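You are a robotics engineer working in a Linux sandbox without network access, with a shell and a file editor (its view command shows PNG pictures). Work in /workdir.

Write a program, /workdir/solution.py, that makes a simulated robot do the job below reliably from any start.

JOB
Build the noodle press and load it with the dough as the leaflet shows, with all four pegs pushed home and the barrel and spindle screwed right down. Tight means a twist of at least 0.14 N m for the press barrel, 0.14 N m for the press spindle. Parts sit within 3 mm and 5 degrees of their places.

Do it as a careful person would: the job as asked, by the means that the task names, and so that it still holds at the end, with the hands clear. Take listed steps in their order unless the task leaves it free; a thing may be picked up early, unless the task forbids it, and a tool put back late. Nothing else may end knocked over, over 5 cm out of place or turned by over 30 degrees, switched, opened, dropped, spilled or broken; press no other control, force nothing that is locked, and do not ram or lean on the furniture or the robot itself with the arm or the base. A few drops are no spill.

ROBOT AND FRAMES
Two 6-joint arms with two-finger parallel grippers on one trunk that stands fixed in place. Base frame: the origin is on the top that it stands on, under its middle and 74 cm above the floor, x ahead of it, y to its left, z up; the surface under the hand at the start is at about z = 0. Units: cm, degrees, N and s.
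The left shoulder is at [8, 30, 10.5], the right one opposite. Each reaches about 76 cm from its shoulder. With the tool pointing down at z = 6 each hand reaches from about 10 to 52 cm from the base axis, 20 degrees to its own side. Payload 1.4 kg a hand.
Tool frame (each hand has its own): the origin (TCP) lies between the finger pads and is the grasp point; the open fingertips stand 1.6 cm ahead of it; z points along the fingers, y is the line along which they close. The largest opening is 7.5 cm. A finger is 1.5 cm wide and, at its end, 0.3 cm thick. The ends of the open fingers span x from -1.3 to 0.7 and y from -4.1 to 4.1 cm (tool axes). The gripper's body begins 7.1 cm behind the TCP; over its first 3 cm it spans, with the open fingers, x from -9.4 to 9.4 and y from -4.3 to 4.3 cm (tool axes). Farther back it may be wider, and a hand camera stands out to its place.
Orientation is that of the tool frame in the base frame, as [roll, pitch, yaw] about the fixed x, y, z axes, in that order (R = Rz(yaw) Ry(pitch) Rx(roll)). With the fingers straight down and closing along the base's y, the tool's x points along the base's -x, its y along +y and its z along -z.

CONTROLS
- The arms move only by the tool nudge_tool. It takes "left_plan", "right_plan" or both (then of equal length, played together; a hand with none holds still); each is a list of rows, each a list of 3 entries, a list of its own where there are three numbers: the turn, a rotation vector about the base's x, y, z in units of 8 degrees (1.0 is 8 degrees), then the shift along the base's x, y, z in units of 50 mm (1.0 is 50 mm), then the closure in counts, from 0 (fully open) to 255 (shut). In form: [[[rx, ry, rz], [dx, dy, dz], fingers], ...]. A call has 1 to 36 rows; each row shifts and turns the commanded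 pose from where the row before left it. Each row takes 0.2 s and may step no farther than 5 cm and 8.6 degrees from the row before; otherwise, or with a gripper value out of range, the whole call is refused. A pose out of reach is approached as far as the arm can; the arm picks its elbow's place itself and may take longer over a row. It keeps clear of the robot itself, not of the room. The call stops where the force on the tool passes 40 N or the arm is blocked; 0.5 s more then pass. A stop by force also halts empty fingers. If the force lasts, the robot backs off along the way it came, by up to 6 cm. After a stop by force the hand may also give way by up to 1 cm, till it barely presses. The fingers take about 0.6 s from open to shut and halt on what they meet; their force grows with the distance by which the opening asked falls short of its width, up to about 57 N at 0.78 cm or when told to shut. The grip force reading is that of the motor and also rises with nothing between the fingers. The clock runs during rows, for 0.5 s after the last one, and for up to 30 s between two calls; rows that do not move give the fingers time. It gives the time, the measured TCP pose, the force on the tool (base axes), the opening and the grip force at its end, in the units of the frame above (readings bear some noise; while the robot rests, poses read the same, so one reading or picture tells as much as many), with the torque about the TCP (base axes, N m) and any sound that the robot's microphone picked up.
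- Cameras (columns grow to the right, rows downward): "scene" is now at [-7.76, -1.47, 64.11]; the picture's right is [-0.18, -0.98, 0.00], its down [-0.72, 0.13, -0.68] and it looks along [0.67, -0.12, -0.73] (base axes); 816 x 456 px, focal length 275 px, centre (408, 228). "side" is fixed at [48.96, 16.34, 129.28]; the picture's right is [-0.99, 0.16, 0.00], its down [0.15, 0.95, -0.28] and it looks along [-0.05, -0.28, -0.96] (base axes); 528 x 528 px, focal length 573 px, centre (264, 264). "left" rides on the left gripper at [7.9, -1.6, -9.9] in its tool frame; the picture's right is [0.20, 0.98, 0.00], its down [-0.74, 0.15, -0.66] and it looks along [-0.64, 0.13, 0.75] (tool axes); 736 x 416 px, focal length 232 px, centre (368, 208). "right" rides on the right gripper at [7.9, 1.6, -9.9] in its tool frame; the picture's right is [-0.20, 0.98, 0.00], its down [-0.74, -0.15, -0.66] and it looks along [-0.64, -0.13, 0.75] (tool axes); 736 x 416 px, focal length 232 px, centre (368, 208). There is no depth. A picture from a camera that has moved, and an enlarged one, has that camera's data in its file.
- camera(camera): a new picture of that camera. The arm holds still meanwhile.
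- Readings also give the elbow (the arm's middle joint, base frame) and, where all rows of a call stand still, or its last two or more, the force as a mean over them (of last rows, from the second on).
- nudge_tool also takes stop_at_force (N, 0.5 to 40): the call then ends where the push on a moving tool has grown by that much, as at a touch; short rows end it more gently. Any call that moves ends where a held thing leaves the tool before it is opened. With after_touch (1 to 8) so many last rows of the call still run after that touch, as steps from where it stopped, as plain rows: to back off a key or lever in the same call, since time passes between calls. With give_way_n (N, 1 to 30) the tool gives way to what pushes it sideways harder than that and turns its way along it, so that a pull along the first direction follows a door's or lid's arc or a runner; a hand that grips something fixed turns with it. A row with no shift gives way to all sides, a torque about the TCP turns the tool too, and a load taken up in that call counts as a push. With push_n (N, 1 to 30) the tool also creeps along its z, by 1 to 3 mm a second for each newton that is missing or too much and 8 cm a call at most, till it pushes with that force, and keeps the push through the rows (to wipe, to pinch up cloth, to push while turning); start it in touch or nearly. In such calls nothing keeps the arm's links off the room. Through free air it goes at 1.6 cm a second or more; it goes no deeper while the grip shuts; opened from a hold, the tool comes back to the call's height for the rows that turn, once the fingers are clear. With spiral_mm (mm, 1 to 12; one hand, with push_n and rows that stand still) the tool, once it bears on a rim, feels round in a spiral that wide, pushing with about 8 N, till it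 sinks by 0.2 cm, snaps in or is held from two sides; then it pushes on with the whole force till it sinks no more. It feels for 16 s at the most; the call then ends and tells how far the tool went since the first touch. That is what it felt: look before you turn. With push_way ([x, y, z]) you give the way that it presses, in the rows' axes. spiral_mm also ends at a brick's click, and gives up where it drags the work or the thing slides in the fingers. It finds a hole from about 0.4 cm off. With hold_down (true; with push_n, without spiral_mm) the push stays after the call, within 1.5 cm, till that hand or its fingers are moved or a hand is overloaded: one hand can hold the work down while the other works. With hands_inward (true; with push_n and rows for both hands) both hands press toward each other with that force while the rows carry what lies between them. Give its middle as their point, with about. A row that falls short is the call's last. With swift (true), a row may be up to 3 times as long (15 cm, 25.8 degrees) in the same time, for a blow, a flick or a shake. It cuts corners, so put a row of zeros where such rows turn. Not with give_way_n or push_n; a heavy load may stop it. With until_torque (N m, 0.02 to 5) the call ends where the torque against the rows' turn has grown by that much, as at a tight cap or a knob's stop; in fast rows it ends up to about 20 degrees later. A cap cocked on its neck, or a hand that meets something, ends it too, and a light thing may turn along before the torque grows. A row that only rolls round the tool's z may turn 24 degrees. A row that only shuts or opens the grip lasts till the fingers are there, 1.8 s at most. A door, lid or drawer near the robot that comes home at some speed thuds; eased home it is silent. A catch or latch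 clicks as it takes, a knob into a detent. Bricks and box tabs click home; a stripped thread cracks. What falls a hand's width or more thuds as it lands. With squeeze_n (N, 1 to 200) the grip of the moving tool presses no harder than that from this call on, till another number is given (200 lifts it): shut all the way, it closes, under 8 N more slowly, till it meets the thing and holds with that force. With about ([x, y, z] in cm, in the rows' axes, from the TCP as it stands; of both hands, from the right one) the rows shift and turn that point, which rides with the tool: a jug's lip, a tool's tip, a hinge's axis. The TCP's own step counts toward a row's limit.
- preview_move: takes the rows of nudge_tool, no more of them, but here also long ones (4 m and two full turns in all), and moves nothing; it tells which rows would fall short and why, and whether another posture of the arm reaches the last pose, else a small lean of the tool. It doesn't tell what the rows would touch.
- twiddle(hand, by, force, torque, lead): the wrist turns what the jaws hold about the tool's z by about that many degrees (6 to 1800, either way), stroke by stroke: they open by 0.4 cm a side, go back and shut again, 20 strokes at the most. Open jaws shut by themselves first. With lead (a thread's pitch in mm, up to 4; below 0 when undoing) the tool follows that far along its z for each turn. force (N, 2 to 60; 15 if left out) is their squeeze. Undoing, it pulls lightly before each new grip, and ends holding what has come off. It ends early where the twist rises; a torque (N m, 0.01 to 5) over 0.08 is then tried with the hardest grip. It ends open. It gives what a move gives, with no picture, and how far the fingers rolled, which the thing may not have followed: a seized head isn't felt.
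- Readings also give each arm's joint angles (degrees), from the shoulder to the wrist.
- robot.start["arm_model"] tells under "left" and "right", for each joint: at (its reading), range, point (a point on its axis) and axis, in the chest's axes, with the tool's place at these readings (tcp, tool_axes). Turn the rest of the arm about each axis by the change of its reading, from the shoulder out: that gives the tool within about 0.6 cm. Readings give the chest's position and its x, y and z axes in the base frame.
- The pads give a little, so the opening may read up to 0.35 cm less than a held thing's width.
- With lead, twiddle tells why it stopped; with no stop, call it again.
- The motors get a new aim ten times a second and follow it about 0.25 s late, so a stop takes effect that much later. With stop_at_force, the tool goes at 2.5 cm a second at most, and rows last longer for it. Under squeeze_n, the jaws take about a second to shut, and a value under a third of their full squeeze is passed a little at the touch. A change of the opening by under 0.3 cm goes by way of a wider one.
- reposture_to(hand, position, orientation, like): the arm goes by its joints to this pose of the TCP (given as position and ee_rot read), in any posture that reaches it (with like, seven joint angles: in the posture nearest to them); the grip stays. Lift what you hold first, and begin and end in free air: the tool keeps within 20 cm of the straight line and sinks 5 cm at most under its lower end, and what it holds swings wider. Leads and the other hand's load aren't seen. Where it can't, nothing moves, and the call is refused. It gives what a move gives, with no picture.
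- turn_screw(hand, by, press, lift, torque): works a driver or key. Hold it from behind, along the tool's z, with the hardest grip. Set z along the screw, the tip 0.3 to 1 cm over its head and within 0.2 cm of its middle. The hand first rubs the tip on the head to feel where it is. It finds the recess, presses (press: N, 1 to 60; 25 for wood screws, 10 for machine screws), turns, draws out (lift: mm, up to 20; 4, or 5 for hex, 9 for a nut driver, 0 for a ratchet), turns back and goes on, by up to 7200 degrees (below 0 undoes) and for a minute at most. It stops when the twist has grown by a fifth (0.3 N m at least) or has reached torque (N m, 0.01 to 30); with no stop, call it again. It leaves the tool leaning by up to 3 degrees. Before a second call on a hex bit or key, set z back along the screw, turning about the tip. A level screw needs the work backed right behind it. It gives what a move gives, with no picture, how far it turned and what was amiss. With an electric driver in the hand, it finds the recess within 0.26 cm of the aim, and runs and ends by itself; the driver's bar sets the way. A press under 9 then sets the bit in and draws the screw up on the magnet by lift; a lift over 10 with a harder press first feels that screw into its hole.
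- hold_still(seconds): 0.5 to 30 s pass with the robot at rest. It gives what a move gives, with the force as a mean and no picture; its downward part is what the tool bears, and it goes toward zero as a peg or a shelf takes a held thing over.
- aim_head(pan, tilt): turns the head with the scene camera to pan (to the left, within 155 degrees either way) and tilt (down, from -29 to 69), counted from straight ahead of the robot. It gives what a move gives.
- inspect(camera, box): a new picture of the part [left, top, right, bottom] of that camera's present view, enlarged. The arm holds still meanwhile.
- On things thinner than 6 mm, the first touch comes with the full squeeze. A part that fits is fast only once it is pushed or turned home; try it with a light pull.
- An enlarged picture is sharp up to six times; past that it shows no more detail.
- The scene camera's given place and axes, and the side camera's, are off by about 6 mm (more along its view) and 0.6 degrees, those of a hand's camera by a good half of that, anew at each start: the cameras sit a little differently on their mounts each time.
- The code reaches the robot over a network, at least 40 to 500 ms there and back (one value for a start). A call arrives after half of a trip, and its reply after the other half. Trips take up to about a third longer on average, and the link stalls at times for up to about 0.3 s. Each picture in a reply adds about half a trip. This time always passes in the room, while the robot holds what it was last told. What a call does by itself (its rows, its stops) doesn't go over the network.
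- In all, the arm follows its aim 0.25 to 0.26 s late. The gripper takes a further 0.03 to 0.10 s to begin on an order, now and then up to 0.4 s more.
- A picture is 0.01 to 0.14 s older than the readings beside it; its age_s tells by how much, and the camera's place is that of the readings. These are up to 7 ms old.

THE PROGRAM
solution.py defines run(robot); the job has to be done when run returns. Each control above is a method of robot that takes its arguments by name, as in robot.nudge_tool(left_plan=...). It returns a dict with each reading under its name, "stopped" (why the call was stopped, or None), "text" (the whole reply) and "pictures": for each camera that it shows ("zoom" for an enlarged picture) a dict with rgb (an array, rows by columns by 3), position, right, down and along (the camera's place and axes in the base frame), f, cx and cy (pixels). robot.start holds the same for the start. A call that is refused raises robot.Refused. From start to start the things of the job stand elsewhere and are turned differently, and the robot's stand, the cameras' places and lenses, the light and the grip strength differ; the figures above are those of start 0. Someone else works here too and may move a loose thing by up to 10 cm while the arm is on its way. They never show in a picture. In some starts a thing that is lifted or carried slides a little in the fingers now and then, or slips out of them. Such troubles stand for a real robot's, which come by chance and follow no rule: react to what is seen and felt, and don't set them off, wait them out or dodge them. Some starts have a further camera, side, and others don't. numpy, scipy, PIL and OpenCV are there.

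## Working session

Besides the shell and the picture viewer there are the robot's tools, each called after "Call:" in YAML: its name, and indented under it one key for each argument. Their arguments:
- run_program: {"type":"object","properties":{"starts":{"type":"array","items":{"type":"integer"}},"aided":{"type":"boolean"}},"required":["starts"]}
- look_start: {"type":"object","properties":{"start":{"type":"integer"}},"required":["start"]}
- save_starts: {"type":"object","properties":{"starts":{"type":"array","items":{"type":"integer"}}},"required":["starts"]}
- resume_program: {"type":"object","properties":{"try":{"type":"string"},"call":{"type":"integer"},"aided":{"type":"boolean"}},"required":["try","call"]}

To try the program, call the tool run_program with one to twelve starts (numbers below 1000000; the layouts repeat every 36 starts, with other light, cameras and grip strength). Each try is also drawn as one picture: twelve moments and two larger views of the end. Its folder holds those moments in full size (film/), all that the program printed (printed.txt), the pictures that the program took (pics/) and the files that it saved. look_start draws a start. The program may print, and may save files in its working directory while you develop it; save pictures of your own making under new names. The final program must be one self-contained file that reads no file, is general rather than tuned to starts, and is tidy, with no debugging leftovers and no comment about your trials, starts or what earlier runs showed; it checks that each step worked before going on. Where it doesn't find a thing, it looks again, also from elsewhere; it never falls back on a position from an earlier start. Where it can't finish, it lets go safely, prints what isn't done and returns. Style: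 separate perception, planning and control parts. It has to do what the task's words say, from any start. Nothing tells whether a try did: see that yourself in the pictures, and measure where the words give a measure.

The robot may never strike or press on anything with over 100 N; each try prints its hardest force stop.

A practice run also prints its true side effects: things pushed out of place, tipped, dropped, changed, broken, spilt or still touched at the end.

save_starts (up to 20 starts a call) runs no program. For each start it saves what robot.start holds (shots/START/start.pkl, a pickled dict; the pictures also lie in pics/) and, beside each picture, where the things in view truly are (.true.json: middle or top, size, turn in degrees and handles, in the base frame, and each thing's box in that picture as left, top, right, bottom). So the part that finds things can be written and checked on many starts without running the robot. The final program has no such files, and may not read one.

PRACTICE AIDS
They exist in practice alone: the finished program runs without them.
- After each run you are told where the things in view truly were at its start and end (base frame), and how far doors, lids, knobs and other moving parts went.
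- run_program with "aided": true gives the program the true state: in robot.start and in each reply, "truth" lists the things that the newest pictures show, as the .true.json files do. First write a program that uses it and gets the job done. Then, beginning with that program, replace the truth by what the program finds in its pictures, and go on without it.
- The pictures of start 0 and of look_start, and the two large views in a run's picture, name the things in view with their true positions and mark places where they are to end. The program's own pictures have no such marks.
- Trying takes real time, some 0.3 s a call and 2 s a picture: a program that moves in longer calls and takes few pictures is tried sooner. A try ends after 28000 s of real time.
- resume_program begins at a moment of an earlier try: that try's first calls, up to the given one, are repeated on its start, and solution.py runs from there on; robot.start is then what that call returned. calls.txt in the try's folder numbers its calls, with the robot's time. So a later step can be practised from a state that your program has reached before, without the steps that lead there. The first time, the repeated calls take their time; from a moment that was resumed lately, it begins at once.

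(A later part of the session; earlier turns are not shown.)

```bash
cd /workdir; cat src/32_* src/35_* src/40_*
```

```text
# ======================================================================
# Perception: finding things
# ======================================================================

# Mean and spread of log(red / green), log(green / blue) and log(green), against the grey of the table.
COLOURS = {'red wood': ((0.42, 0.33, -0.75), (0.075, 0.12, 0.65)),
           'pale wood': ((0.27, 0.50, -0.2), (0.055, 0.085, 0.6)),
           'tray wood': ((0.16, 0.29, -0.1), (0.04, 0.06, 0.5)),
           'dark wood': ((0.18, 0.09, -1.0), (0.07, 0.09, 0.4)),
           'brass': ((0.33, 1.25, -0.4), (0.16, 0.36, 0.9)),
           'white': ((0.02, 0.05, 0.5), (0.05, 0.09, 0.35)),
           'steel': ((0.0, -0.01, -0.3), (0.04, 0.05, 0.8))}
TABLE = np.array([(-6, -74), (68, 68)])


def grid(low, high, step):
    xs, ys = (np.arange(a, b + step / 2, step) for a, b in zip(low, high))
    return np.stack(np.meshgrid(xs, ys, [0.0]), -1).reshape(-1, 3)


class Colours:
    """How well each pixel of a view matches each material, from 0 to 1."""

    def __init__(self, view):
        self.view = view
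        self.logs = np.log(cv2.GaussianBlur(view.rgb, (0, 0), 0.8).astype(np.float32) + 4)
        table = grid((5, -55), (66, 55), 1.0)
        table = table[view.inside(view.project(table)) & (view.local(table)[:, 2] > 3)]
        table = table[~view.covered(table)]
        values = sample(self.logs, view.project(table)[None])[0] if len(table) > 200 else self.logs[::8, ::8]
        values = values.reshape(-1, 3)
        for tolerance in (0.3, 0.1):
            self.grey = np.median(values, 0) if tolerance < 0.2 else np.zeros(3)
            tint = np.ptp(values - self.grey, axis=1)
            values = values[tint <= max(tolerance, np.percentile(tint, 5))]
        self.grey = np.median(values, 0)

    def match(self, colour, points):
        """The match at the pixels of points, given as an array of shape (rows, columns, 3)."""
        pixels = self.view.project(points)
        cells = np.clip(np.round(pixels), 0, self.view.size - 1).astype(int)
        red, green, blue = np.moveaxis(self.logs[cells[..., 1], cells[..., 0]] - self.grey, -1, 0)
        mean, width = COLOURS[colour]
        off = sum(((value - m) / w) ** 2 for value, m, w in zip((red - green, green - blue, green), mean, width))
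        return np.where(self.view.inside(pixels, 0), 1 / (1 + (off / 5) ** 3), 0.0)


def resting_spread(world, thing, move, turn):
    """How far a thing's pose may be off: it lies flat, unless it lies across a tray's rim."""
    corners = apply(thing.T, thing.shape.vertices())
    floors = world.floor_at(corners[corners[:, 2] < corners[:, 2].min() + 1.2])
    leans = thing.kind in KIT and (np.ptp(floors) > 0 or 4 < tilt_of(thing.T) < 170)
    tilt, rise = (5.0, 0.35) if leans else (0.15, 0.04)
    if thing.kind.period == 0 and abs(thing.T[2, 2]) > 0.9:
        turn = 0.01
    return spread((tilt, tilt, turn), (move, move, rise))


class Finder:
    """Finds things in a view by their colours and edges."""

    def __init__(self, view, world):
        self.view, self.world, self.colours = view, world, Colours(view)

    def guesses(self, kind, rest, area):
        """The few poses in an area at which a thing that rests so looks most likely."""
        view, size = self.view, np.ptp(apply(rest, kind.shape.vertices()), axis=0)
        step = float(np.clip(size[:2].min() / 8, 0.4, 0.7)) if kind in KIT else 1.0
        spots = grid(*area, step)
        spots[:, 2] = self.world.floor_at(spots) * (kind in KIT)
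        middles = spots + UP * size[2] / 2
        around = grid((-1, -1), (1, 1), 1) * size[:2].min() * 0.3
        likely = (self.colours.match(kind.colour, middles[:, None] + around).mean(1) > 0.15)
        spots = spots[likely & (view.local(middles)[:, 2] > 4)]
        spots = spots[~view.covered(spots + UP * size[2] / 2)]
        if kind.period == 0 and abs(rest[2, 2]) > 0.9:
            sight_lines = spots - view.eye
            poses = shift(spots) @ rot_z(np.arctan2(sight_lines[:, 1], sight_lines[:, 0]) / RAD) @ rest
        else:
            pace = min(15.0, 1.5 * step / (size[:2].max() / 2) / RAD)
            yaws = np.arange(0, kind.period if rest is ORIGIN else 360, pace) if kind in KIT else np.arange(-130, -50, pace)
            poses = (shift(spots)[:, None] @ rot_z(yaws) @ rest).reshape(-1, 4, 4)
        colour = np.concatenate([self.colours.match(kind.colour, apply(some, kind.core)).mean(1)
                                 for some in np.array_split(poses, len(poses) // 5000 + 1)])
        chosen = np.argsort(-colour)[:12000]
        chosen = chosen[colour[chosen] > 0.3]
        poses, score = poses[chosen], np.sqrt(colour[chosen])
        eyes = (inverse(poses) @ np.r_[view.eye, 1])[:, :3]
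        _, groups = np.unique(np.round(unit(eyes) * 4) @ [1, 10, 100], return_inverse=True)
        for group in np.unique(groups):
            members = np.flatnonzero(groups == group)
            points, tangents, weights = kind.shape.visible_edges(eyes[members].mean(0), 90)
            pixels = view.project(apply(poses[members], points))
            ahead = view.project(apply(poses[members], points + 0.1 * tangents))
            edges = view.edge_map(0.75 * step * view.pixels_per_cm(poses[members[0], :3, 3]))
            score[members] *= edges.at(pixels, ahead - pixels) @ weights / weights.sum()
        picks = []
        if kind is POST and rest is ORIGIN:
            picks = [tray.T @ shift(x, 11, 0.6) for tray in self.world.all(FRAME_TRAY) for x in (-4.5, 4.5)]
        while len(picks) < 2 + 2 * KIT.get(kind, 1) and len(score) and score.max() > 0.04:
            picks.append(poses[score.argmax()])
            near = np.linalg.norm(poses[:, :3, 3] - picks[-1][:3, 3], axis=1) < 3 * step
            score[near & (np.sum(poses[:, :3, :3] * picks[-1][:3, :3], (1, 2)) > 2)] = 0
        return picks

    def rate(self, thing, others):
        """Lays a thing on the view's edges, and tells how well the view bears it out, from 0 to 1."""
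        sight = Sight(self.view, thing.shape, thing, [(other.shape, other) for other in others])
        doubt = resting_spread(self.world, thing, 0.5, 50 if thing.kind is SPINDLE else min(25, 150 / thing.kind.bulk))
        quality = locate([sight], thing, doubt, doubt, (0.35, 0.15))
        return quality * self.looks_like(thing, sight)

    def looks_like(self, thing, sight):
        """Near 1 if enough of the thing is in sight and has its colour."""
        core = apply(thing.T, thing.kind.core)
        seen = self.view.inside(self.view.project(core)) & ~sight.hidden(core)
        if seen.mean() < 0.3:
            return 0.0
        colour = self.colours.match(thing.kind.colour, core[seen]).mean()
        return float(min(1.0, 0.15 + 1.2 * colour) * min(1.0, 0.55 + 0.6 * seen.mean()))

    def shows(self, points, without=None):
        """Which points the view shows, for all that is known to stand in the way."""
        others = [(thing.shape, thing) for thing in self.world.things if thing is not without]
        hidden = Sight(self.view, None, None, others).hidden(points)
        return self.view.inside(self.view.project(points)) & (self.view.local(points)[:, 2] > 3) & ~hidden

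    def review(self):
        """Forgets the parts that the view should show and doesn't, and follows those that have shifted."""
        for part in self.world.all(*KIT):
            if self.shows(apply(part.T, part.kind.core), part).mean() > 0.6:
                seen = copy.copy(part)
                if self.rate(seen, [thing for thing in self.world.things if thing is not part]) < 0.42:
                    self.world.things.remove(part)
                elif length(seen.centre - part.centre) > 0.5:
                    part.T = seen.T

    def find_trays(self):
        """Finds both trays, and from them how high and how level the camera truly is."""
        trays = [Thing(kind, T) for kind, ys in ((FRAME_TRAY, (5, 66)), (FITTINGS_TRAY, (-60, -5)))
                 for T in self.guesses(kind, ORIGIN, np.c_[(24, 50), ys])[:1]]
        for tray in trays:
            tray.cov = resting_spread(self.world, tray, 3, 8)
        self.view.camera.cov = spread(0.7, 0.7)
        qualities = fit([Sight(self.view, tray.shape, tray) for tray in trays], (1.2, 0.8, 0.5, 0.3, 0.15))
        self.view.camera.cov = None
        self.world.things += [Thing(tray.kind, tray.T) for tray, quality in zip(trays, qualities) if quality > 0.4]

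    def find(self, wanted, area=TABLE):
        """Adds to the world what it finds of the wanted kinds, up to so many of each."""
        wanted, added = dict(wanted), []
        for lying, good in ((False, 0.54), (True, 0.6)):
            found = []
            for kind in (kind for kind, count in wanted.items() if count > 0):
                for rest in kind.rests[1:] if lying else kind.rests[:1]:
                    found += [self.world.new_thing(kind, T) for T in self.guesses(kind, rest, area)]
            rated = [(self.rate(thing, self.world.things), thing) for thing in found]
            for score, thing in sorted(rated, key=lambda pair: -pair[0] - 0.004 * pair[1].kind.bulk):
                if score > good - 0.1 and wanted[thing.kind] > 0 and not self.clashes(thing):
                    if self.rate(thing, self.world.things) > good and not self.clashes(thing):
                        self.world.things.append(thing)
                        added.append(thing)
                        wanted[thing.kind] -= 1
        return added

    def clashes(self, thing):
        """Whether a thing would be off the table, inside another, or only another's picture."""
        core, eye = apply(thing.T, thing.kind.core), self.view.eye
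        for shape, T in self.world.bodies():
            if np.mean(Obstacles([(shape, T)]).gap(core[:, None]) < -0.1) > (0.3 if shape is LEAFLET else 0.15):
                return True
        behind = eye + 2 * (core - eye)
        for other in self.world.things:
            if other.kind.colour == thing.kind.colour or (thing.kind is DIE and other.kind in (BED, BEAM, BASE)):
                back = inverse(other.T)
                if other.shape.hides(apply(back, eye), apply(back, behind)).mean() > 0.6:
                    return True
        return False


# ======================================================================
# Perception: where the arms truly are
# ======================================================================

class ArmModel:
    """Where an arm's links, hand and camera truly are, given what its motors read.

    The joints have offsets and bend under load, the foot stands a little off, and a small
    rest depends on the posture. The hand camera's pictures teach all of that."""
    OFFSET, BEND, FOOT, REST = (slice(k, k + 6) for k in range(0, 24, 6))
    REST_SPREAD = spread(0.25, 0.15)

    def __init__(self, side):
        self.linkage = Linkage(side)
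        s = self.linkage.sign
        self.mount = shift(7.9, -1.6 * s, -9.9) @ rot_z(90 - 11.6 * s) @ rot_x(-41.1)
        self.palm = np.r_[PALM_BALLS, camera_balls(self.mount[:3, 3])]
        self.load = 0.0
        self.state = np.r_[0, 0.3, 0, 0, 0, 0, 0, 0.045, 0.045, 0.33, 0.65, 0.1,
                           0, -0.97 * RAD, 0, 0, 0, -0.17, np.zeros(6)]
        self.cov = np.diag(np.r_[0.7, 0.4, 0.4, 2.0, 1.6, 2.3, 0.001, 0.02, 0.04, 0.1, 0.3, 0.3, np.zeros(12)] ** 2)
        self.cov[self.FOOT, self.FOOT] = spread((0.25, 0.35, 0.1), (0.9, 0.6, 0.25))
        self.cov[self.REST, self.REST] = self.REST_SPREAD

    def _footing(self, state):
        return moved(shift(self.linkage.foot), state[self.FOOT]) @ shift(-self.linkage.foot)

    def _bend(self, q, state):
        return state[self.OFFSET] + state[self.BEND] * self.linkage.gravity(q, self.load)

    def frames(self, q, state=None):
        state = self.state if state is None else state
        footing = self._footing(state)
        frames = [footing @ frame for frame in self.linkage.frames(q + self._bend(q, state))]
        return frames[:6] + [moved(frames[6], state[self.REST])]

    def tool(self, q):
        return self.frames(q)[6]

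    def solve(self, T):
        """The readings at which the tool is truly at these poses."""
        q = bent = self.linkage.solve(inverse(self._footing(self.state)) @ moved(T, -self.state[self.REST]))
        for _ in range(3):
            q = bent - self._bend(q, self.state)
        return q

    def _slopes(self, q):
        """The camera's pose, and how it changes with each number of the state."""
        poses = np.array([self.frames(q, self.state + d)[6] for d in np.r_[np.zeros((1, 24)), 1e-4 * np.eye(24)]])
        poses = poses @ self.mount
        return poses[0], step_between(poses[0], poses[1:]).T / 1e-4

    def camera(self, q):
        T, J = self._slopes(q)
        return Estimate(T, J @ self.cov @ J.T)

    def learn(self, q, camera):
        """Takes over what a fit has found out about the camera's pose."""
        T, J = self._slopes(q)
        before = J @ self.cov @ J.T
        gain = self.cov @ J.T @ np.linalg.inv(before)
        self.state = self.state + gain @ step_between(T, camera.T)
        self.cov = self.cov - gain @ (before - camera.cov) @ gain.T
        self.state[self.REST] += step_between(self.tool(q), camera.T @ inverse(self.mount))

    def travel(self, q_from, q_to):
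        """Forgets the posture's own error as the arm leaves that posture."""
        keep = np.ones(24)
        keep[self.REST] = kept = 0.97 * np.exp(-(length(q_to - q_from) / 45) ** 1.5)
        self.state = self.state * keep
        self.cov = self.cov * np.outer(keep, keep)
        self.cov[self.REST, self.REST] += (1 - kept ** 2) * self.REST_SPREAD


# ======================================================================
# Perception: looking with the robot's cameras
# ======================================================================

def camera_pose(picture):
    T = shift(picture['position'])
    T[:3, :3] = Rotation.from_matrix(np.c_[picture['right'], picture['down'], picture['along']]).as_matrix()
    return T


def stitch(wide, tiles, zoom):
    """One large picture from a wide one and enlarged parts of it."""
    size = tuple(np.round(np.array(wide['rgb'].shape[1::-1]) * zoom).astype(int))
    rgb = cv2.resize(wide['rgb'], size, interpolation=cv2.INTER_CUBIC)
    cx, cy, f = wide['cx'] * zoom, wide['cy'] * zoom, wide['f'] * zoom
    for tile in tiles:
        k = tile['f'] / f
        M = np.array([[k, 0, tile['cx'] - 0.5 - k * (cx - 0.5)], [0, k, tile['cy'] - 0.5 - k * (cy - 0.5)]])
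        cv2.warpAffine(tile['rgb'], M, size, rgb, cv2.INTER_LINEAR | cv2.WARP_INVERSE_MAP, cv2.BORDER_TRANSPARENT)
    return {'rgb': rgb, 'f': f, 'cx': cx, 'cy': cy}


class Eyes:
    """Keeps the world and the arms' models up to date with what the cameras show."""
    SEEN = 0.45
    NEAR = 30.0      # a hand's camera finds things up to so far away

    def __init__(self, robot, world, arms):
        self.robot, self.world, self.arms = robot, world, arms
        self.scene = None      # the scene camera; the head stays where it is, so its pose is learnt once
        self.lenses = {}       # each camera's latest view

    def picture(self, camera):
        return self.robot.camera(camera=camera)['pictures'][camera]

    def enlarged(self, camera, view, low, high):
        """An enlarged picture that takes in these corners (pixels) of a camera's view."""
        size = view.size * np.clip(np.max((high - low) / view.size), 0.17, 1.0)
        corner = np.clip((low + high - size) / 2, 0, view.size - size)
        box = [int(round(value)) for value in np.r_[corner, corner + size]]
        return self.robot.inspect(camera=camera, box=box)['pictures']['zoom']

    def arm_covers(self, without=None):
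        covers = [(arm_shape(arm.model, arm.q), ORIGIN, 0.4) for arm in self.arms if arm is not without]
        return covers + [(ARM_FEET, ORIGIN, 0.3)]

    def survey(self, area=TABLE):
        """A sharp view of an area of the table by the scene camera."""
        wide = self.picture('scene')
        self.scene = self.scene or Estimate(camera_pose(wide))
        view = self.lenses['scene'] = View(wide, self.scene)
        pixels = view.project(np.r_[grid(*area, 2.0), [(52, np.clip(y, *area[:, 1]), 26) for y in (0, 60)]])
        low, high = np.clip([pixels.min(0), pixels.max(0)], 0, view.size)
        zoom = 8 / 3
        tile = view.size / zoom
        xs, ys = (np.linspace(a, max(a, b - t), int(np.ceil((b - a) / t))) for a, b, t in zip(low, high, tile))
        tiles = [self.enlarged('scene', view, np.array(corner), corner + tile) for corner in itertools.product(xs, ys)]
        return View(stitch(wide, tiles, zoom), self.scene, self.arm_covers())

    def sights(self, view, estimates):
        """A sight for each thing whose middle is in view; estimates maps things to their poses."""
        pairs = [(thing.shape, estimate) for thing, estimate in estimates.items()]
        sights = {}
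        for thing, estimate in estimates.items():
            points = apply(estimate.T, thing.shape.vertices())
            if np.any(view.inside(view.project(points), -150) & (view.local(points)[:, 2] > 3)):
                sights[thing] = Sight(view, thing.shape, estimate, [pair for pair in pairs if pair[1] is not estimate])
        return sights

    def map_table(self, view):
        """Finds trays and parts, and settles the scene camera's pose by all of them together."""
        finder = Finder(view, self.world)
        finder.find_trays()
        finder.find(KIT)
        for thing in self.world.things:
            thing.cov = resting_spread(self.world, thing, 2, 8)
        self.scene.cov = spread(0.3, 0.3)
        fit(list(self.sights(view, {thing: thing for thing in self.world.things}).values()))
        for estimate in self.world.things + [self.scene]:
            estimate.cov = None
        return self.blind_spots(finder)

    def review_table(self):
        """Looks the table over anew; gives the spots on it that the scene camera doesn't show."""
        finder = Finder(self.survey(), self.world)
        finder.review()
        finder.find(self.world.missing())
        return self.blind_spots(finder)

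    def blind_spots(self, finder):
        spots = grid(*TABLE, 2.5) + UP
        spots = spots[Obstacles(self.world.bodies()).gap(spots[:, None]) > 0.5]
        return spots, ~finder.shows(spots)

    def search_near(self, arm):
        """Looks for the missing parts with a hand's camera."""
        views = self.hand_views(arm)
        self.place_camera(arm, views)
        eye = views[0].eye[:2]
        area = np.clip([eye - self.NEAR, eye + self.NEAR], *TABLE)
        Finder(views[0], self.world).find(self.world.missing(), area)

    def near_sight(self, arm, q, spots):
        """Which spots a hand's camera would show from close by, with the arm in a posture."""
        camera = Estimate(arm.model.tool(q) @ arm.model.mount)
        covers = [(shape, T, 0.0) for shape, T in self.world.bodies()] + [(hand_shape(OPEN), arm.model.tool(q), 0.5)]
        view = self.lenses[arm.side].seen_from(camera, covers)
        view.riders = []
        shown = (view.inside(view.project(spots), 30) & (view.local(spots)[:, 2] > 3)
                 & (np.linalg.norm(spots[:, :2] - view.eye[:2], axis=1) < self.NEAR - 3))
        shown[shown] = ~view.covered(spots[shown])
        return shown

    def calibrate_fingers(self, arm):
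        """Learns how the hand camera sits from its picture of the open fingers."""
        mount = Estimate(arm.model.mount, spread(0.3, 0.3))
        sight = Sight(View(self.picture(arm.side), mount), finger_outline(), Estimate(ORIGIN))
        align([sight], mount)
        quality, = fit([sight], (0.3, 0.15, 0.1), {mount: arm.model.mount})
        if quality > self.SEEN:
            arm.model.mount = mount.T
        return quality > self.SEEN

    def hand_views(self, arm, focus=None):
        """The hand camera's view, and an enlarged one of the points of focus."""
        camera, back = arm.model.camera(arm.q), inverse(arm.model.mount)
        riders = [(hand_shape(arm.opening), back, 0.12)]
        views = [View(self.picture(arm.side), camera, self.arm_covers(arm), riders)]
        self.lenses[arm.side] = views[0]
        if focus is not None:
            pixels = views[0].project(focus)
            picture = self.enlarged(arm.side, views[0], pixels.min(0) - 25, pixels.max(0) + 25)
            views.append(View(picture, camera, views[0].covers, riders))
        return views

    def measure_held(self, arm, views):
        """Corrects where the held part sits in the hand; gives how well the views show it."""
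        held, to_tool = arm.held, inverse(arm.tool)
        covers = [(thing.shape, to_tool @ thing.T, 0.1) for thing in self.world.things]
        sights = [Sight(view.seen_from(Estimate(arm.model.mount), covers), held.shape, held) for view in views]
        quality = locate(sights, held, spread((1, 3, 1), (0.25, 0.06, 0.25)), spread((3, 12, 5), (0.7, 0.15, 0.7)),
                         (0.35, 0.18, 0.09), 0.62)
        for view in views:
            view.riders.append((held.shape, inverse(arm.model.mount) @ held.T, 0.1))
        return quality

    def place_camera(self, arm, views, loose=()):
        """Fits the hand camera to the known things, and teaches the arm's model; loose things don't count."""
        camera = views[0].camera
        start, doubt = camera.T, camera.cov
        best = None
        for wide in (False, True):
            estimates = {thing: Estimate(thing.T, resting_spread(self.world, thing, *((1.0, 8) if thing in loose
                                                                                     else (0.2, 0.7))))
                         for thing in self.world.things}
            by_view = [self.sights(view, estimates) for view in views]
            camera.T, camera.cov = start, 4 * doubt
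            if wide:
                align(list(by_view[0].values()), camera)
            camera.cov = doubt
            sights = [sight for sights in by_view for sight in sights.values()]
            fit(sights, (0.5, 0.25, 0.1), {camera: start})
            weight = sum(sight.weights.sum() for sight in sights)
            quality = sum(sight.weights @ sight.support for sight in sights) / (weight + 10)
            if best is None or quality > best[0]:
                best = quality, camera.T, camera.cov, estimates, by_view
            if quality > 0.62:
                break
        quality, camera.T, camera.cov, estimates, by_view = best
        if quality > 0.35:
            arm.model.learn(arm.q, camera)
        else:
            camera.T = start
        camera.cov = None
        return quality, estimates

    def measure(self, thing, views, doubt, wide_doubt):
        """Corrects a thing's pose if the views show it; gives how well they do."""
        estimate = Estimate(thing.T)
        others = [(other.shape, other) for other in self.world.things if other is not thing]
        sights = [Sight(view, thing.shape, estimate, others) for view in views]
        quality = locate(sights, estimate, doubt, wide_doubt, (0.4, 0.2, 0.09), 0.66)
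        if quality > self.SEEN:
            thing.T = estimate.T
        return quality

    def look(self, arm, thing=None, focus=None):
        """Looks with a hand's camera; tells whether it shows the held part, and the thing if one is given."""
        views = self.views = self.hand_views(arm, focus)
        if arm.held and self.measure_held(arm, views) < 0.3:
            return False
        quality, estimates = self.place_camera(arm, views, [thing])
        if not thing:
            return bool(arm.held) or quality > self.SEEN
        before, thing.T = thing.T, estimates[thing].T
        turn = 45 if thing.kind is SPINDLE else min(15, 80 / thing.kind.bulk)
        if self.measure(thing, views, resting_spread(self.world, thing, 0.4, 3),
                        resting_spread(self.world, thing, 0.8, turn)) > self.SEEN:
            return True
        thing.T = before
        return False

    def head_view(self, focus):
        """An enlarged view of some points by the scene camera."""
        camera = Estimate(self.scene.T, spread(0.15, 0.15))
        wide = self.lenses['scene'].seen_from(camera, [])
        pixels = wide.project(focus)
        return View(self.enlarged('scene', wide, pixels.min(0) - 12, pixels.max(0) + 12), camera, self.arm_covers())

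    def look_from_head(self, arm, press, focus):
        """Corrects how the held part stands to the press by the scene camera; tells whether it shows both."""
        view, held = self.head_view(focus), arm.held
        self.views = [view]
        T = arm.tool @ held.T
        part = Estimate(T, carried_over(spread(0.8, 0.15), T[:3, 3] - arm.tool[:3, 3]))
        sights = [Sight(view, press.shape, press, [(held.shape, part)]),
                  Sight(view, held.shape, part, [(press.shape, press)])]
        if min(fit(sights, (0.45, 0.25, 0.12, 0.08))) < self.SEEN:
            return False
        held.T = inverse(arm.tool) @ part.T
        return True
```

```bash
cd /workdir; cat src/50_* src/52_* src/54_*
```

```text
# ======================================================================
# Planning: free room and ways through it
# ======================================================================

class Stuck(Exception):
    """A step can't be done as things stand."""


FOLDED = np.array([-20.0, 78, 72, 90, 0])      # the outer five joints of an arm that is drawn in and up


def arm_balls(model, q, opening):
    """Centres and radii of balls that cover fingertips, fingers, palm and links, for many postures."""
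    frames = model.frames(q)
    finger = FINGER_POINTS + np.multiply.outer(np.broadcast_to(opening, len(q)), [[0, 0.5, 0]])
    fingers = apply(frames[6], np.concatenate([finger, finger * [1, -1, 1]], 1))
    tips = np.tile(FINGER_POINTS[:, 2] > -1.5, 2)
    links = np.concatenate([apply(frames[joint], balls[:, :3]) for joint, balls in LINK_BALLS.items()], 1)
    return [(fingers[:, tips], 0.0), (fingers[:, ~tips], 0.0),
            (apply(frames[6], model.palm[:, :3]), model.palm[:, 3]),
            (links, np.concatenate(list(LINK_BALLS.values()))[:, 3])]


def arm_shape(model, q):
    """An arm's bulk as convex solids."""
    _, (fingers, _), (palm, radii), _ = arm_balls(model, q[None], OPEN)
    frames = model.frames(q)
    groups = [(apply(frames[joint], balls[:, :3]), balls[:, 3]) for joint, balls in LINK_BALLS.items()]
    tips = apply(frames[6], [(0, side * 4.1, 1.6) for side in (-1, 1)])
    groups += [(palm[0], radii), (np.r_[fingers[0], tips], np.zeros(len(fingers[0]) + 2))]
    rays = unit([ray for ray in itertools.product((-1, 0, 1), repeat=3) if any(ray)])
    shape = Shape()
    for centres, radii in groups:
        outermost = np.argmax(centres @ rays.T + radii[:, None], 0)
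        shape.solid(centres[outermost] + (radii[outermost, None] + 0.2) * rays)
    return shape


class Room:
    """The room that one arm has. Its fingers may touch the handled thing, which stands on floor."""
    LEAST = np.array([0.03, 0.25, 0.35, 1.0])
    WANTED = np.array([0.8, 1.3, 1.8, 3.0])
    CRUISING = np.array([2.5, 8.0])      # gap to things and height above the table on the way

    def __init__(self, model, bodies, handled=(), floor=0.0):
        self.model, self.floor = model, floor
        self.others, self.handled = Obstacles(bodies), Obstacles(handled)

    def gaps(self, q, opening):
        """The gaps of fingertips, fingers, palm and links to things, and their heights."""
        groups = arm_balls(self.model, q, opening)
        gaps = np.stack([self.others.gap(*group) for group in groups], 1)
        for k in (2, 3):
            gaps[:, k] = np.minimum(gaps[:, k], self.handled.gap(*groups[k]))
        (palm, radii), (links, thickness) = groups[2:]
        upper_arm = len(LINK_BALLS[1])
        apart = np.linalg.norm(palm[:, :, None] - links[:, None, :upper_arm], axis=-1)
        gaps[:, 3] = np.minimum(gaps[:, 3], (apart - radii[:, None] - thickness[:upper_arm]).min((1, 2)))
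        return gaps, np.stack([(centres[..., 2] - radii).min(1) for centres, radii in groups], 1)

    def reach_cost(self, tools):
        q = self.model.solve(tools)
        margin = self.model.linkage.margin(q)
        return q, np.where(margin > 2, 2 * np.exp(-np.maximum(margin, 0) / 7), np.inf)

    def cost(self, tools, opening):
        """How cramped the arm is with its tool at each of these poses; infinite where it can't be."""
        q, cost = self.reach_cost(tools)
        reached = np.isfinite(cost)
        if reached.any():
            gaps, heights = self.gaps(q[reached], np.broadcast_to(opening, cost.shape)[reached])
            heights -= self.floor
            heights[:, 0] += np.where(heights[:, 0] > 0.05, 1, -1)
            gaps = np.minimum(gaps, heights)
            cramped = 3 * np.sum(np.maximum(1 - gaps / self.WANTED, 0) ** 2, 1)
            cost[reached] += np.where((gaps < self.LEAST).any(1), np.inf, cramped)
        return cost

    def leeway(self, q, opening, load):
        """The least gap and height of the arm and of the points that it carries in its tool's frame."""
        gaps, heights = self.gaps(q, opening)
        leeway = np.c_[gaps.min(1), heights.min(1)]
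        if load is not None:
            points = apply(self.model.tool(q), load)
            leeway = np.minimum(leeway, np.c_[self.others.gap(points), points[..., 2].min(1)])
        return leeway

    def way_out(self, T, opening, load=None):
        """The end of the best straight move, up or back, that gets the tool clear of things."""
        backward = -T[:3, 2]
        flat = unit(backward * [1, 1, 0] + 0.05 * UP)
        best = -np.inf, T
        for direction in unit([UP, UP + backward, backward, flat + backward, flat]):
            tools = shift(np.outer(np.arange(0, 9.1, 0.75), direction)) @ T
            q, cost = self.reach_cost(tools)
            count = np.isfinite(np.cumsum(cost[1:])).sum() + 1
            if count > 1 and np.isfinite(q[0]).all():
                gaps, heights = self.leeway(q[:count], opening, load).T
                worst = np.minimum.accumulate(np.minimum(gaps - min(gaps[0], 1.0), 0))
                scores = 6 * worst + gaps + 0.3 * np.minimum(heights, self.CRUISING[1])
                best = max(best, (scores.max(), tools[scores.argmax()]), key=lambda pair: pair[0])
        return best[1]

    def detours(self, start, goal, count, wild, random):
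        """Postures beside the straight way. Unless wild, they leave the tool's tilt as it is."""
        linkage = self.model.linkage
        line = start + np.clip(random.uniform(-0.3, 1.3, (count, 1)), 0, 1) * (goal - start)
        tools = linkage.tool(line)
        offsets = (random.normal(size=(count, 3)) * [0.7, 0.7, 0.5] + 0.7 * UP) * random.uniform(2, 18, (count, 1))
        nodes = linkage.solve(shift(offsets) @ tools)
        folded = np.c_[line[:, 0], np.tile(FOLDED, (count, 1))]
        nodes = np.where(np.isfinite(nodes), nodes, line)
        nodes += min(1, 3 * wild) * random.random((count, 1)) ** 2 * (folded - nodes)
        return nodes + wild * random.normal(size=nodes.shape) * random.random((count, 1)) * [25, 25, 30, 45, 45, 70]

    def route(self, start, goal, opening, load=None):
        """Postures that lead from start to goal with room to spare, on straight lines of the joints."""
        linkage = self.model.linkage
        ends = np.array([start, goal])
        end_leeway = self.leeway(ends, opening, load)
        least_margin = min(linkage.margin(ends).min(), 5) - 1
        scale = np.array([0.7, 0.7, 0.6, 0.35, 0.35, 0.2])      # about cm for a degree

        def free(q, slack):
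            away = np.linalg.norm((q[:, None] - ends) * scale, axis=-1)
            needed = np.minimum(self.CRUISING, (end_leeway + away[..., None] * [0.15, 0.5 * slack]).min(1))
            return np.all(self.leeway(q, opening, load) > needed * slack - 0.25, 1) & (linkage.margin(q) > least_margin)

        def clear(a, b, slack):
            return free(np.linspace(a, b, int(length((b - a) * scale) / 1.3) + 3), slack).all()

        if clear(start, goal, 1.0):
            return ends
        raised = linkage.solve(shift(np.outer((3, 6, 10, 15), UP))[:, None] @ linkage.tool(ends)).reshape(-1, 6)
        random = np.random.default_rng(0)
        for count, slack, wild in ((50, 1.0, 0), (130, 1.0, 0), (130, 1.0, 0.3), (250, 0.7, 0.6), (400, 0.45, 1)):
            nodes = np.r_[raised[np.isfinite(raised).all(1)], self.detours(start, goal, 8 * count, wild, random)]
            nodes = np.r_[ends, nodes[free(nodes, slack)][:count]]
            way = lazy_shortest_way(nodes * scale, lambda a, b: clear(nodes[a], nodes[b], slack))
            if way:
                return nodes[way]
        raise Stuck('there is no free way for the arm')


def lazy_shortest_way(points, clear, patience=250):
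    """Indices of a short chain from point 0 to point 1; only promising links are tested."""
    lengths = np.linalg.norm(points[:, None] - points, axis=-1) + 3
    good = set()
    while patience > 0:
        total, before = dijkstra(lengths, indices=0, return_predecessors=True)
        if not np.isfinite(total[1]):
            break
        way = [1]
        while way[0]:
            way.insert(0, before[way[0]])
        for a, b in zip(way, way[1:]):
            if (a, b) not in good:
                patience -= 1
                if not clear(a, b):
                    lengths[a, b] = lengths[b, a] = 0
                    break
                good.add((a, b))
        else:
            return way
    return None


# ======================================================================
# Planning: how to hold a part, and where to put it
# ======================================================================

# A hold: the tool's pose on the part, the part's pose, and where the empty hand comes from or leaves to.
Hold = namedtuple('Hold', 'cost grip tool part back')
FINGER_GAP = 0.9
BACK_OFF = 4.5
HOVER = 2.2         # the base is carried so high
STANDOFF = 1.2      # a part waits so far from the press before it goes in


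def opening_for(width, gap=FINGER_GAP):
    return np.minimum(width + 2 * gap, OPEN)


def best_holds(room, grips, poses, way, shunned, gap=FINGER_GAP):
    """For each grip the best hold on a part at one of poses, from which it can be shifted along way.

    Holds near the shunned poses of the tool, at which something has gone wrong, cost more."""
    tools = poses @ np.array([grip.pose for grip in grips])[:, None]
    widths = np.array([grip.width for grip in grips])[:, None] + np.zeros(tools.shape[:2])

    def add(cost, moved_tools, opening, share):
        alive = np.isfinite(cost)
        cost = cost.copy()
        if alive.any():
            cost[alive] += share * room.cost(moved_tools[alive], opening[alive])
        return cost

    cost = add(np.zeros(widths.shape), tools, opening_for(widths, gap), 1.0)
    for T in shunned:
        cost += 2.5 * ((np.linalg.norm(tools[..., :3, 3] - T[:3, 3], axis=-1) < 7)
                       & (np.sum(tools[..., :3, :3] * T[:3, :3], (-1, -2)) > 1 + 2 * np.cos(14 * RAD)))
    for offset in way:
        cost = add(cost, shift(offset) @ tools, widths, 0.7 / len(way))
    backward = -tools[..., :3, 2]
    options = []
    level_way = unit(backward * [1, 1, 0] + 0.1 * UP)
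    for direction, lean, extra in ((backward, 0, 0.0), (UP + 0 * backward, 0, 0.1), (level_way, 10, 0.2)):
        option = np.where(np.sum(direction * backward, -1) < 0.55, np.inf, cost + extra)
        back, half_way = (shift(share * BACK_OFF * direction) @ tools @ rot_y(-share * lean) for share in (1, 0.5))
        for stop in (back, half_way):
            option = add(option, stop, opening_for(widths, gap), 0.25)
        options.append((option, back))
    costs, backs = (np.array(values) for values in zip(*options))
    holds = []
    for g, grip in enumerate(grips):
        option, p = np.unravel_index(costs[:, g].argmin(), costs[:, g].shape)
        holds.append(Hold(costs[option, g, p], grip, tools[g, p], poses[p], backs[option, g, p]))
    return holds


def lift_for(kind):
    return {POST: 3.5, BASE: HOVER}.get(kind, 2.5)


def holds_on_table(model, bodies, kind, T, grips, shunned=()):
    """The holds for picking a part up at T, or for putting it down there."""
    floor = apply(T, kind.shape.vertices())[:, 2].min()
    room = Room(model, bodies, [(kind.shape, T)], floor)
    return best_holds(room, grips, T @ kind.turns, [lift_for(kind) * UP], shunned)


def holds_at_seat(model, bodies, press, seat, grips, shunned=()):
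    """The holds for bringing a part to its seat."""
    entry = press[:3, :3] @ seat.entry
    T = shift(seat.drop * entry) @ press @ seat.pose
    span = seat.travel + STANDOFF - seat.drop
    way = np.outer(np.linspace(0, span, int(span / 4) + 2)[1:], entry)
    room = Room(model, bodies, [(seat.kind.shape, T)])
    return best_holds(room, grips, T @ seat.kind.turns, way, shunned, 0.5)


# A move: an arm takes a part by a hold; put is where it sets it down for a new grip, if it has to.
Move = namedtuple('Move', 'cost arm part take put')


def total(hold):
    return hold.cost + hold.grip.cost


def gap_to_base(poses, points):
    """About the least level gap between points and a base, for many poses or many sets of points."""
    local = np.abs(apply(inverse(poses), points))
    return np.maximum(local[..., 0] - 11.5, local[..., 1] - 5.5).min(-1)


def feasible(holds, count):
    return sorted((hold for hold in holds if np.isfinite(hold.cost)), key=total)[:count]


class Planner:
    """Chooses the press's site, and the arm and the grip for each part."""
    PARK = np.r_[-30, FOLDED]
    REGRIP = 3.5      # what it costs to put a part down and take it anew

    def __init__(self, world, arms):
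        self.world, self.arms = world, arms
        self.site = None
        self.reserved = None      # poses of the base that no part may be set down near
        self.shunned = []         # poses of a tool at which something has gone wrong in this step

    def bodies(self, arm, without=()):
        """What is in an arm's way while the other one is parked."""
        other, = (one for one in self.arms if one is not arm)
        return self.world.bodies(without) + [(arm_shape(other.model, self.PARK), ORIGIN)]

    def on_table(self, arm, part, T, grips):
        return holds_on_table(arm.model, self.bodies(arm, [part]), part.kind, T, grips, self.shunned)

    def at_seat(self, arm, seat, grips):
        return holds_at_seat(arm.model, self.bodies(arm), self.world.one(BASE).T, seat, grips, self.shunned)

    def choose_site(self):
        """A place for the base between the trays, at which the arms can do every step."""
        base, trays = self.world.one(BASE), self.world.trays()
        sites = np.array([shift(x, y, 0) @ rot_z(90 + 0.7 * azimuth((x - 6, y)) + turn)
                          for x in np.arange(29, 42, 1.5) for y in np.arange(-16, 24, 1.0)
                          for turn in (-30, -20, -10, 0, 10, 20, 30)])
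        skins = apply(sites, BASE.skin)
        x, y = sites[:, 0, 3], sites[:, 1, 3]
        turn = np.arctan2(sites[:, 1, 0], sites[:, 0, 0]) / RAD - 90 - 0.7 * np.arctan2(y, x - 6) / RAD
        gap = Obstacles([(tray.shape, tray.T) for tray in trays]).gap(skins)
        cost = ((x - 34) / 3.5) ** 2 + (y / 9) ** 2 + (turn / 12) ** 2 + 0.5 * (3 - gap) ** 2
        cost[(gap < 0.8) | (self.world.floor_at(skins).max(1) > 0)] = np.inf
        for part in self.world.things:
            if part.kind in KIT and part is not base:
                cost += 1.5 * self.crowds_site(sites, part)
        best = np.inf, None
        for _ in range(14):
            k = cost.argmin()
            if np.isinf(cost[k]) or cost[k] > best[0] - 6:
                break
            work = self.work_at(sites[k])
            best = min(best, (0.5 * cost[k] + work, sites[k]), key=lambda pair: pair[0])
            cost[(np.hypot(x - x[k], y - y[k]) < 2.5) & (abs(turn - turn[k]) < 5)] = np.inf
        if best[1] is None:
            raise Stuck('there is no place on the table at which the arms can build the press')
        self.site = best[1]

    @staticmethod
    def crowds_site(sites, part):
        """Whether a part is in the way of a press at each of these sites."""
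        return gap_to_base(sites, apply(part.T, part.kind.skin)) < (1.5 if part.kind is POST else 3.0)

    def in_the_way(self, way):
        """The parts that the base would come too near on a way, or at its end."""
        found = []
        for part in self.world.things:
            if part.kind in KIT and part.kind is not BASE:
                gaps = gap_to_base(way, apply(part.T, part.kind.skin))
                if gaps.min() < min(1.5, gaps[0] - 0.2) or self.crowds_site(way[-1], part):
                    found.append(part)
        return found

    def way_for_base(self):
        """Level poses that lead the base to the site, past as few parts as may be."""
        base = self.world.one(BASE)
        start = shift(*base.T[:2, 3], 0) @ rot_z(yaw_of(base.T))
        fixed = Obstacles(self.world.bodies([thing for thing in self.world.things if thing.kind in KIT]))
        turn = wrap(yaw_of(self.site) - yaw_of(start), 180)
        middle = (start[:3, 3] + self.site[:3, 3]) / 2
        best = np.inf, None
        for turn, aside, share in itertools.product((turn, turn - np.copysign(180, turn)), grid((-8, -8), (8, 8), 4),
                                                    (0.5, 0, 1)):
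            via = shift(middle + aside) @ rot_z(yaw_of(start) + share * turn)
            goal = shift(self.site[:3, 3]) @ rot_z(yaw_of(start) + turn)
            way = np.r_[start[None], straight(start, via, 2), straight(via, goal, 2)]
            cost = 0.1 * length(aside) + 0.02 * abs(turn) + 0.3 * abs(share - 0.5)
            if abs(turn) < 115 and cost < best[0]:
                gaps = fixed.gap(apply(shift(HOVER * UP) @ way, BASE.skin))
                cost += 30 * (gaps.min() < min(0.7, gaps[0] - 0.2))
                cost += sum(30 if part.kind is POST else 2 for part in self.in_the_way(way))
                best = min(best, (cost, way), key=lambda pair: pair[0])
        self.reserved = best[1]
        return best[1]

    def move_along(self, way):
        """The move that brings the base farthest along a way; it is put down on the last of the poses given."""
        base = self.world.one(BASE)
        flat = self.world.floor_at(apply(way, BASE.skin)).max(1) == 0
        best = Move(np.inf, None, base, None, None)
        for arm in self.arms:
            room = Room(arm.model, self.bodies(arm, [base]))
            for take in feasible(self.on_table(arm, base, base.T, BASE.grips), 120):
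                tools = way @ inverse(base.T) @ take.tool
                costs = np.maximum(room.reach_cost(tools)[1], room.reach_cost(shift(HOVER * UP) @ tools)[1])
                ends = np.flatnonzero(np.isfinite(np.cumsum(costs)) & flat)
                if len(ends) and ends[-1] > 0:
                    end = ends[-1] + 1
                    cost = total(take) + costs[:end].max() + (end < len(way)) * (4 + 6 * (1 - end / len(way)))
                    if cost < best.cost:
                        cost += room.cost(shift(0.5 * HOVER * UP) @ tools[:end], OPEN).max()
                        best = min(best, Move(cost, arm, base, take, way[:end]), key=lambda move: move.cost)
        if np.isinf(best.cost):
            raise Stuck('no arm can bring the base between the arms')
        return best

    def work_at(self, site):
        """How awkward all steps together are with the base at a site."""
        shape, work = BASE.shape, 0.0
        fixed = self.world.bodies([thing for thing in self.world.things if thing.kind in KIT])
        for seat in LEAFLET_ORDER:
            work += min(total(hold) for arm in self.arms
                        for hold in holds_at_seat(arm.model, fixed + [(shape, site)], site, seat, seat.kind.grips))
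            shape = shape.joined(seat.kind.shape, seat.pose)
            if np.isinf(work):
                break
        return work

    def spots(self, part, away_from_site=1.5):
        """Poses at which a part could stand free, and how tight it is there."""
        kind = part.kind
        places = grid((6, -56), (62, 56), 3.5)
        yaws = np.arange(0, kind.period or 1, 20)
        poses = (shift(places)[:, None] @ rot_z(yaws)).reshape(-1, 4, 4)
        floors = self.world.floor_at(apply(poses, kind.skin))
        poses[:, 2, 3] = floors.max(1)
        skins = apply(poses, kind.skin)
        gap = Obstacles(self.world.bodies([part])).gap(skins)
        from_site = gap_to_base(self.site, skins)
        from_way = np.min([gap_to_base(T, skins) for T in self.reserved], 0)
        free = (np.ptp(floors, axis=1) == 0) & (gap > 1.0) & (from_site > away_from_site) & (from_way > 2.2)
        return poses[free], (0.4 * (3 - gap) + 2 * np.exp(-from_site / 6))[free]

    def reach_costs(self, arm, kind, poses, holds):
        """For each hold's grip and each pose, a first guess at the cost from the arm's reach alone."""
        turns = kind.turns[::2] if len(kind.turns) > 2 else kind.turns
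        room = Room(arm.model, [])
        return np.array([total(hold) + room.reach_cost(poses[:, None] @ turns @ hold.grip.pose)[1].min(1)
                         for hold in holds]).reshape(len(holds), len(poses))

    def regrip(self, part, takes, gives, away_from_site=1.5):
        """The best move that takes a part by one of takes, and sets it down for one of gives."""
        poses, cost = self.spots(part, away_from_site)
        cost = cost + 0.01 * np.linalg.norm(poses[:, :3, 3] - part.T[:3, 3], axis=1)
        guess = cost.copy()
        for holds in (takes, gives):
            guess += np.concatenate([self.reach_costs(arm, part.kind, poses, holds[arm]) for arm in holds]
                                    + [np.full((1, len(poses)), np.inf)]).min(0)
        best = Move(np.inf, None, part, None, None)
        for tried in range(70):
            k = guess.argmin()
            if np.isinf(guess[k]) or (tried > 12 and guess[k] > best.cost - 1.0):
                break
            guess += 0.25 * (np.linalg.norm(poses[:, :3, 3] - poses[k, :3, 3], axis=1) < 6)
            guess[k] = np.inf
            put, again = (min(((total(a) + b.cost, arm, a, b) for arm in holds if holds[arm] for a, b in
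                               zip(holds[arm], self.on_table(arm, part, poses[k], [h.grip for h in holds[arm]]))),
                              key=lambda option: option[0]) for holds in (takes, gives))
            if put[0] + again[0] + cost[k] < best.cost:
                best = Move(put[0] + again[0] + cost[k], put[1], part, put[2], poses[k])
        return best

    def spot_for(self, arm):
        """A place near by at which an arm can set down the part that it holds."""
        part = arm.held
        poses, cost = self.spots(part, -20 if part.kind is BASE else 1.5)
        cost = cost + 0.05 * np.linalg.norm(poses[:, :3, 3] - arm.tool[:3, 3], axis=1)
        cost += self.reach_costs(arm, part.kind, poses, [Hold(0, arm.grip, None, None, None)])[0]
        for k in np.argsort(cost)[:80]:
            if np.isfinite(self.on_table(arm, part, poses[k], [arm.grip])[0].cost):
                return poses[k]
        raise Stuck('there is no place to set the %s down' % part.kind.name)

    def next_move(self, parts, gives):
        """The first move toward having one of parts in a hand by one of the grips of gives."""
        options, takes = [], {}
        for part in parts:
            holds = {arm: self.on_table(arm, part, part.T, part.kind.grips) for arm in self.arms}
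            takes[part] = {arm: feasible(holds[arm], 6) for arm in self.arms}
            options += [Move(total(take) + give.cost, arm, part, take, None)
                        for arm in gives for take, give in zip(holds[arm], gives[arm])]
        best = min(options, key=lambda move: move.cost)
        ends = {arm: feasible(gives[arm], 4) for arm in gives}
        if any(ends.values()) and best.cost > min(total(hold) for holds in ends.values() for hold in holds) + self.REGRIP:
            handy = sorted((part for part in parts if any(takes[part].values())),
                           key=lambda part: min(total(hold) for holds in takes[part].values() for hold in holds))
            for part in handy[:2]:
                move = self.regrip(part, takes[part], ends)
                best = min(best, move._replace(cost=move.cost + self.REGRIP - 1.5), key=lambda move: move.cost)
        if np.isinf(best.cost):
            raise Stuck('no arm can take the %s and bring it to its place' % parts[0].kind.name)
        return best

    def move_to_seat(self, seat):
        parts = self.world.all(seat.kind)
        if not parts:
            raise Stuck('the %s is not found' % seat.name)
        return self.next_move(parts, {arm: self.at_seat(arm, seat, seat.kind.grips) for arm in self.arms})

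    def move_off_site(self, part):
        """A move that sets a part down away from the site, handy for its own step."""
        seat = next(seat for seat in LEAFLET_ORDER if seat.kind is part.kind)
        takes = {arm: feasible(self.on_table(arm, part, part.T, part.kind.grips), 6) for arm in self.arms}
        gives = {arm: feasible(holds_at_seat(arm.model, [], self.site, seat, part.kind.grips), 6) for arm in self.arms}
        move = self.regrip(part, takes, gives, 4.5) if any(takes.values()) else None
        if move is None or np.isinf(move.cost):
            raise Stuck('the %s cannot be moved out of the way' % part.kind.name)
        return move

    def lookouts(self, arm):
        """Postures all round the arm's foot, high over the table, from which to search it."""
        places = [(arm.linkage.foot * [1, 1, 0] + radius * rot_z(bearing)[:3, 0] + 16 * UP, bearing)
                  for radius in (21, 30, 40) for bearing in np.arange(-100, 101, 20)]
        tools = [hand_at(place, bearing + turn, 10) for place, bearing in places for turn in (0, -70, 70)]
        return self.roomy(arm, np.array(tools))

    def roomy(self, arm, tools):
        """The postures for those poses of the tool that are far from all things, the easiest first."""
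        room = Room(arm.model, self.bodies(arm))
        q, cost = room.reach_cost(tools)
        q, cost = q[np.isfinite(cost)], (cost + 0.03 * np.arange(len(cost)))[np.isfinite(cost)]
        if not len(q):
            return q
        roomy = np.all(room.leeway(q, OPEN, None) > [2.9, 8], 1)
        return q[roomy][np.argsort(cost[roomy])]

    def viewpoints(self, arm, target, variant):
        """Postures high over the table from which the hand camera sees a point, the roomiest first."""
        foot = arm.linkage.foot
        tilt, swing, roll, aside = ((8, 0, 0, 0), (22, 14, 30, 25), (15, -14, -30, -25), (30, 0, 0, 40))[variant]
        tools = []
        for radius, extra in itertools.product((22, 27, 33), (0, -12, 12, -30, 30)):
            place = foot + radius * rot_z(azimuth(target - foot) + aside + extra)[:3, 0]
            place[2] = 14 + tilt / 5
            tools.append(hand_at(place, azimuth(target - place), tilt) @ rot_x(swing) @ rot_z(roll))
        return self.roomy(arm, np.array(tools))
```

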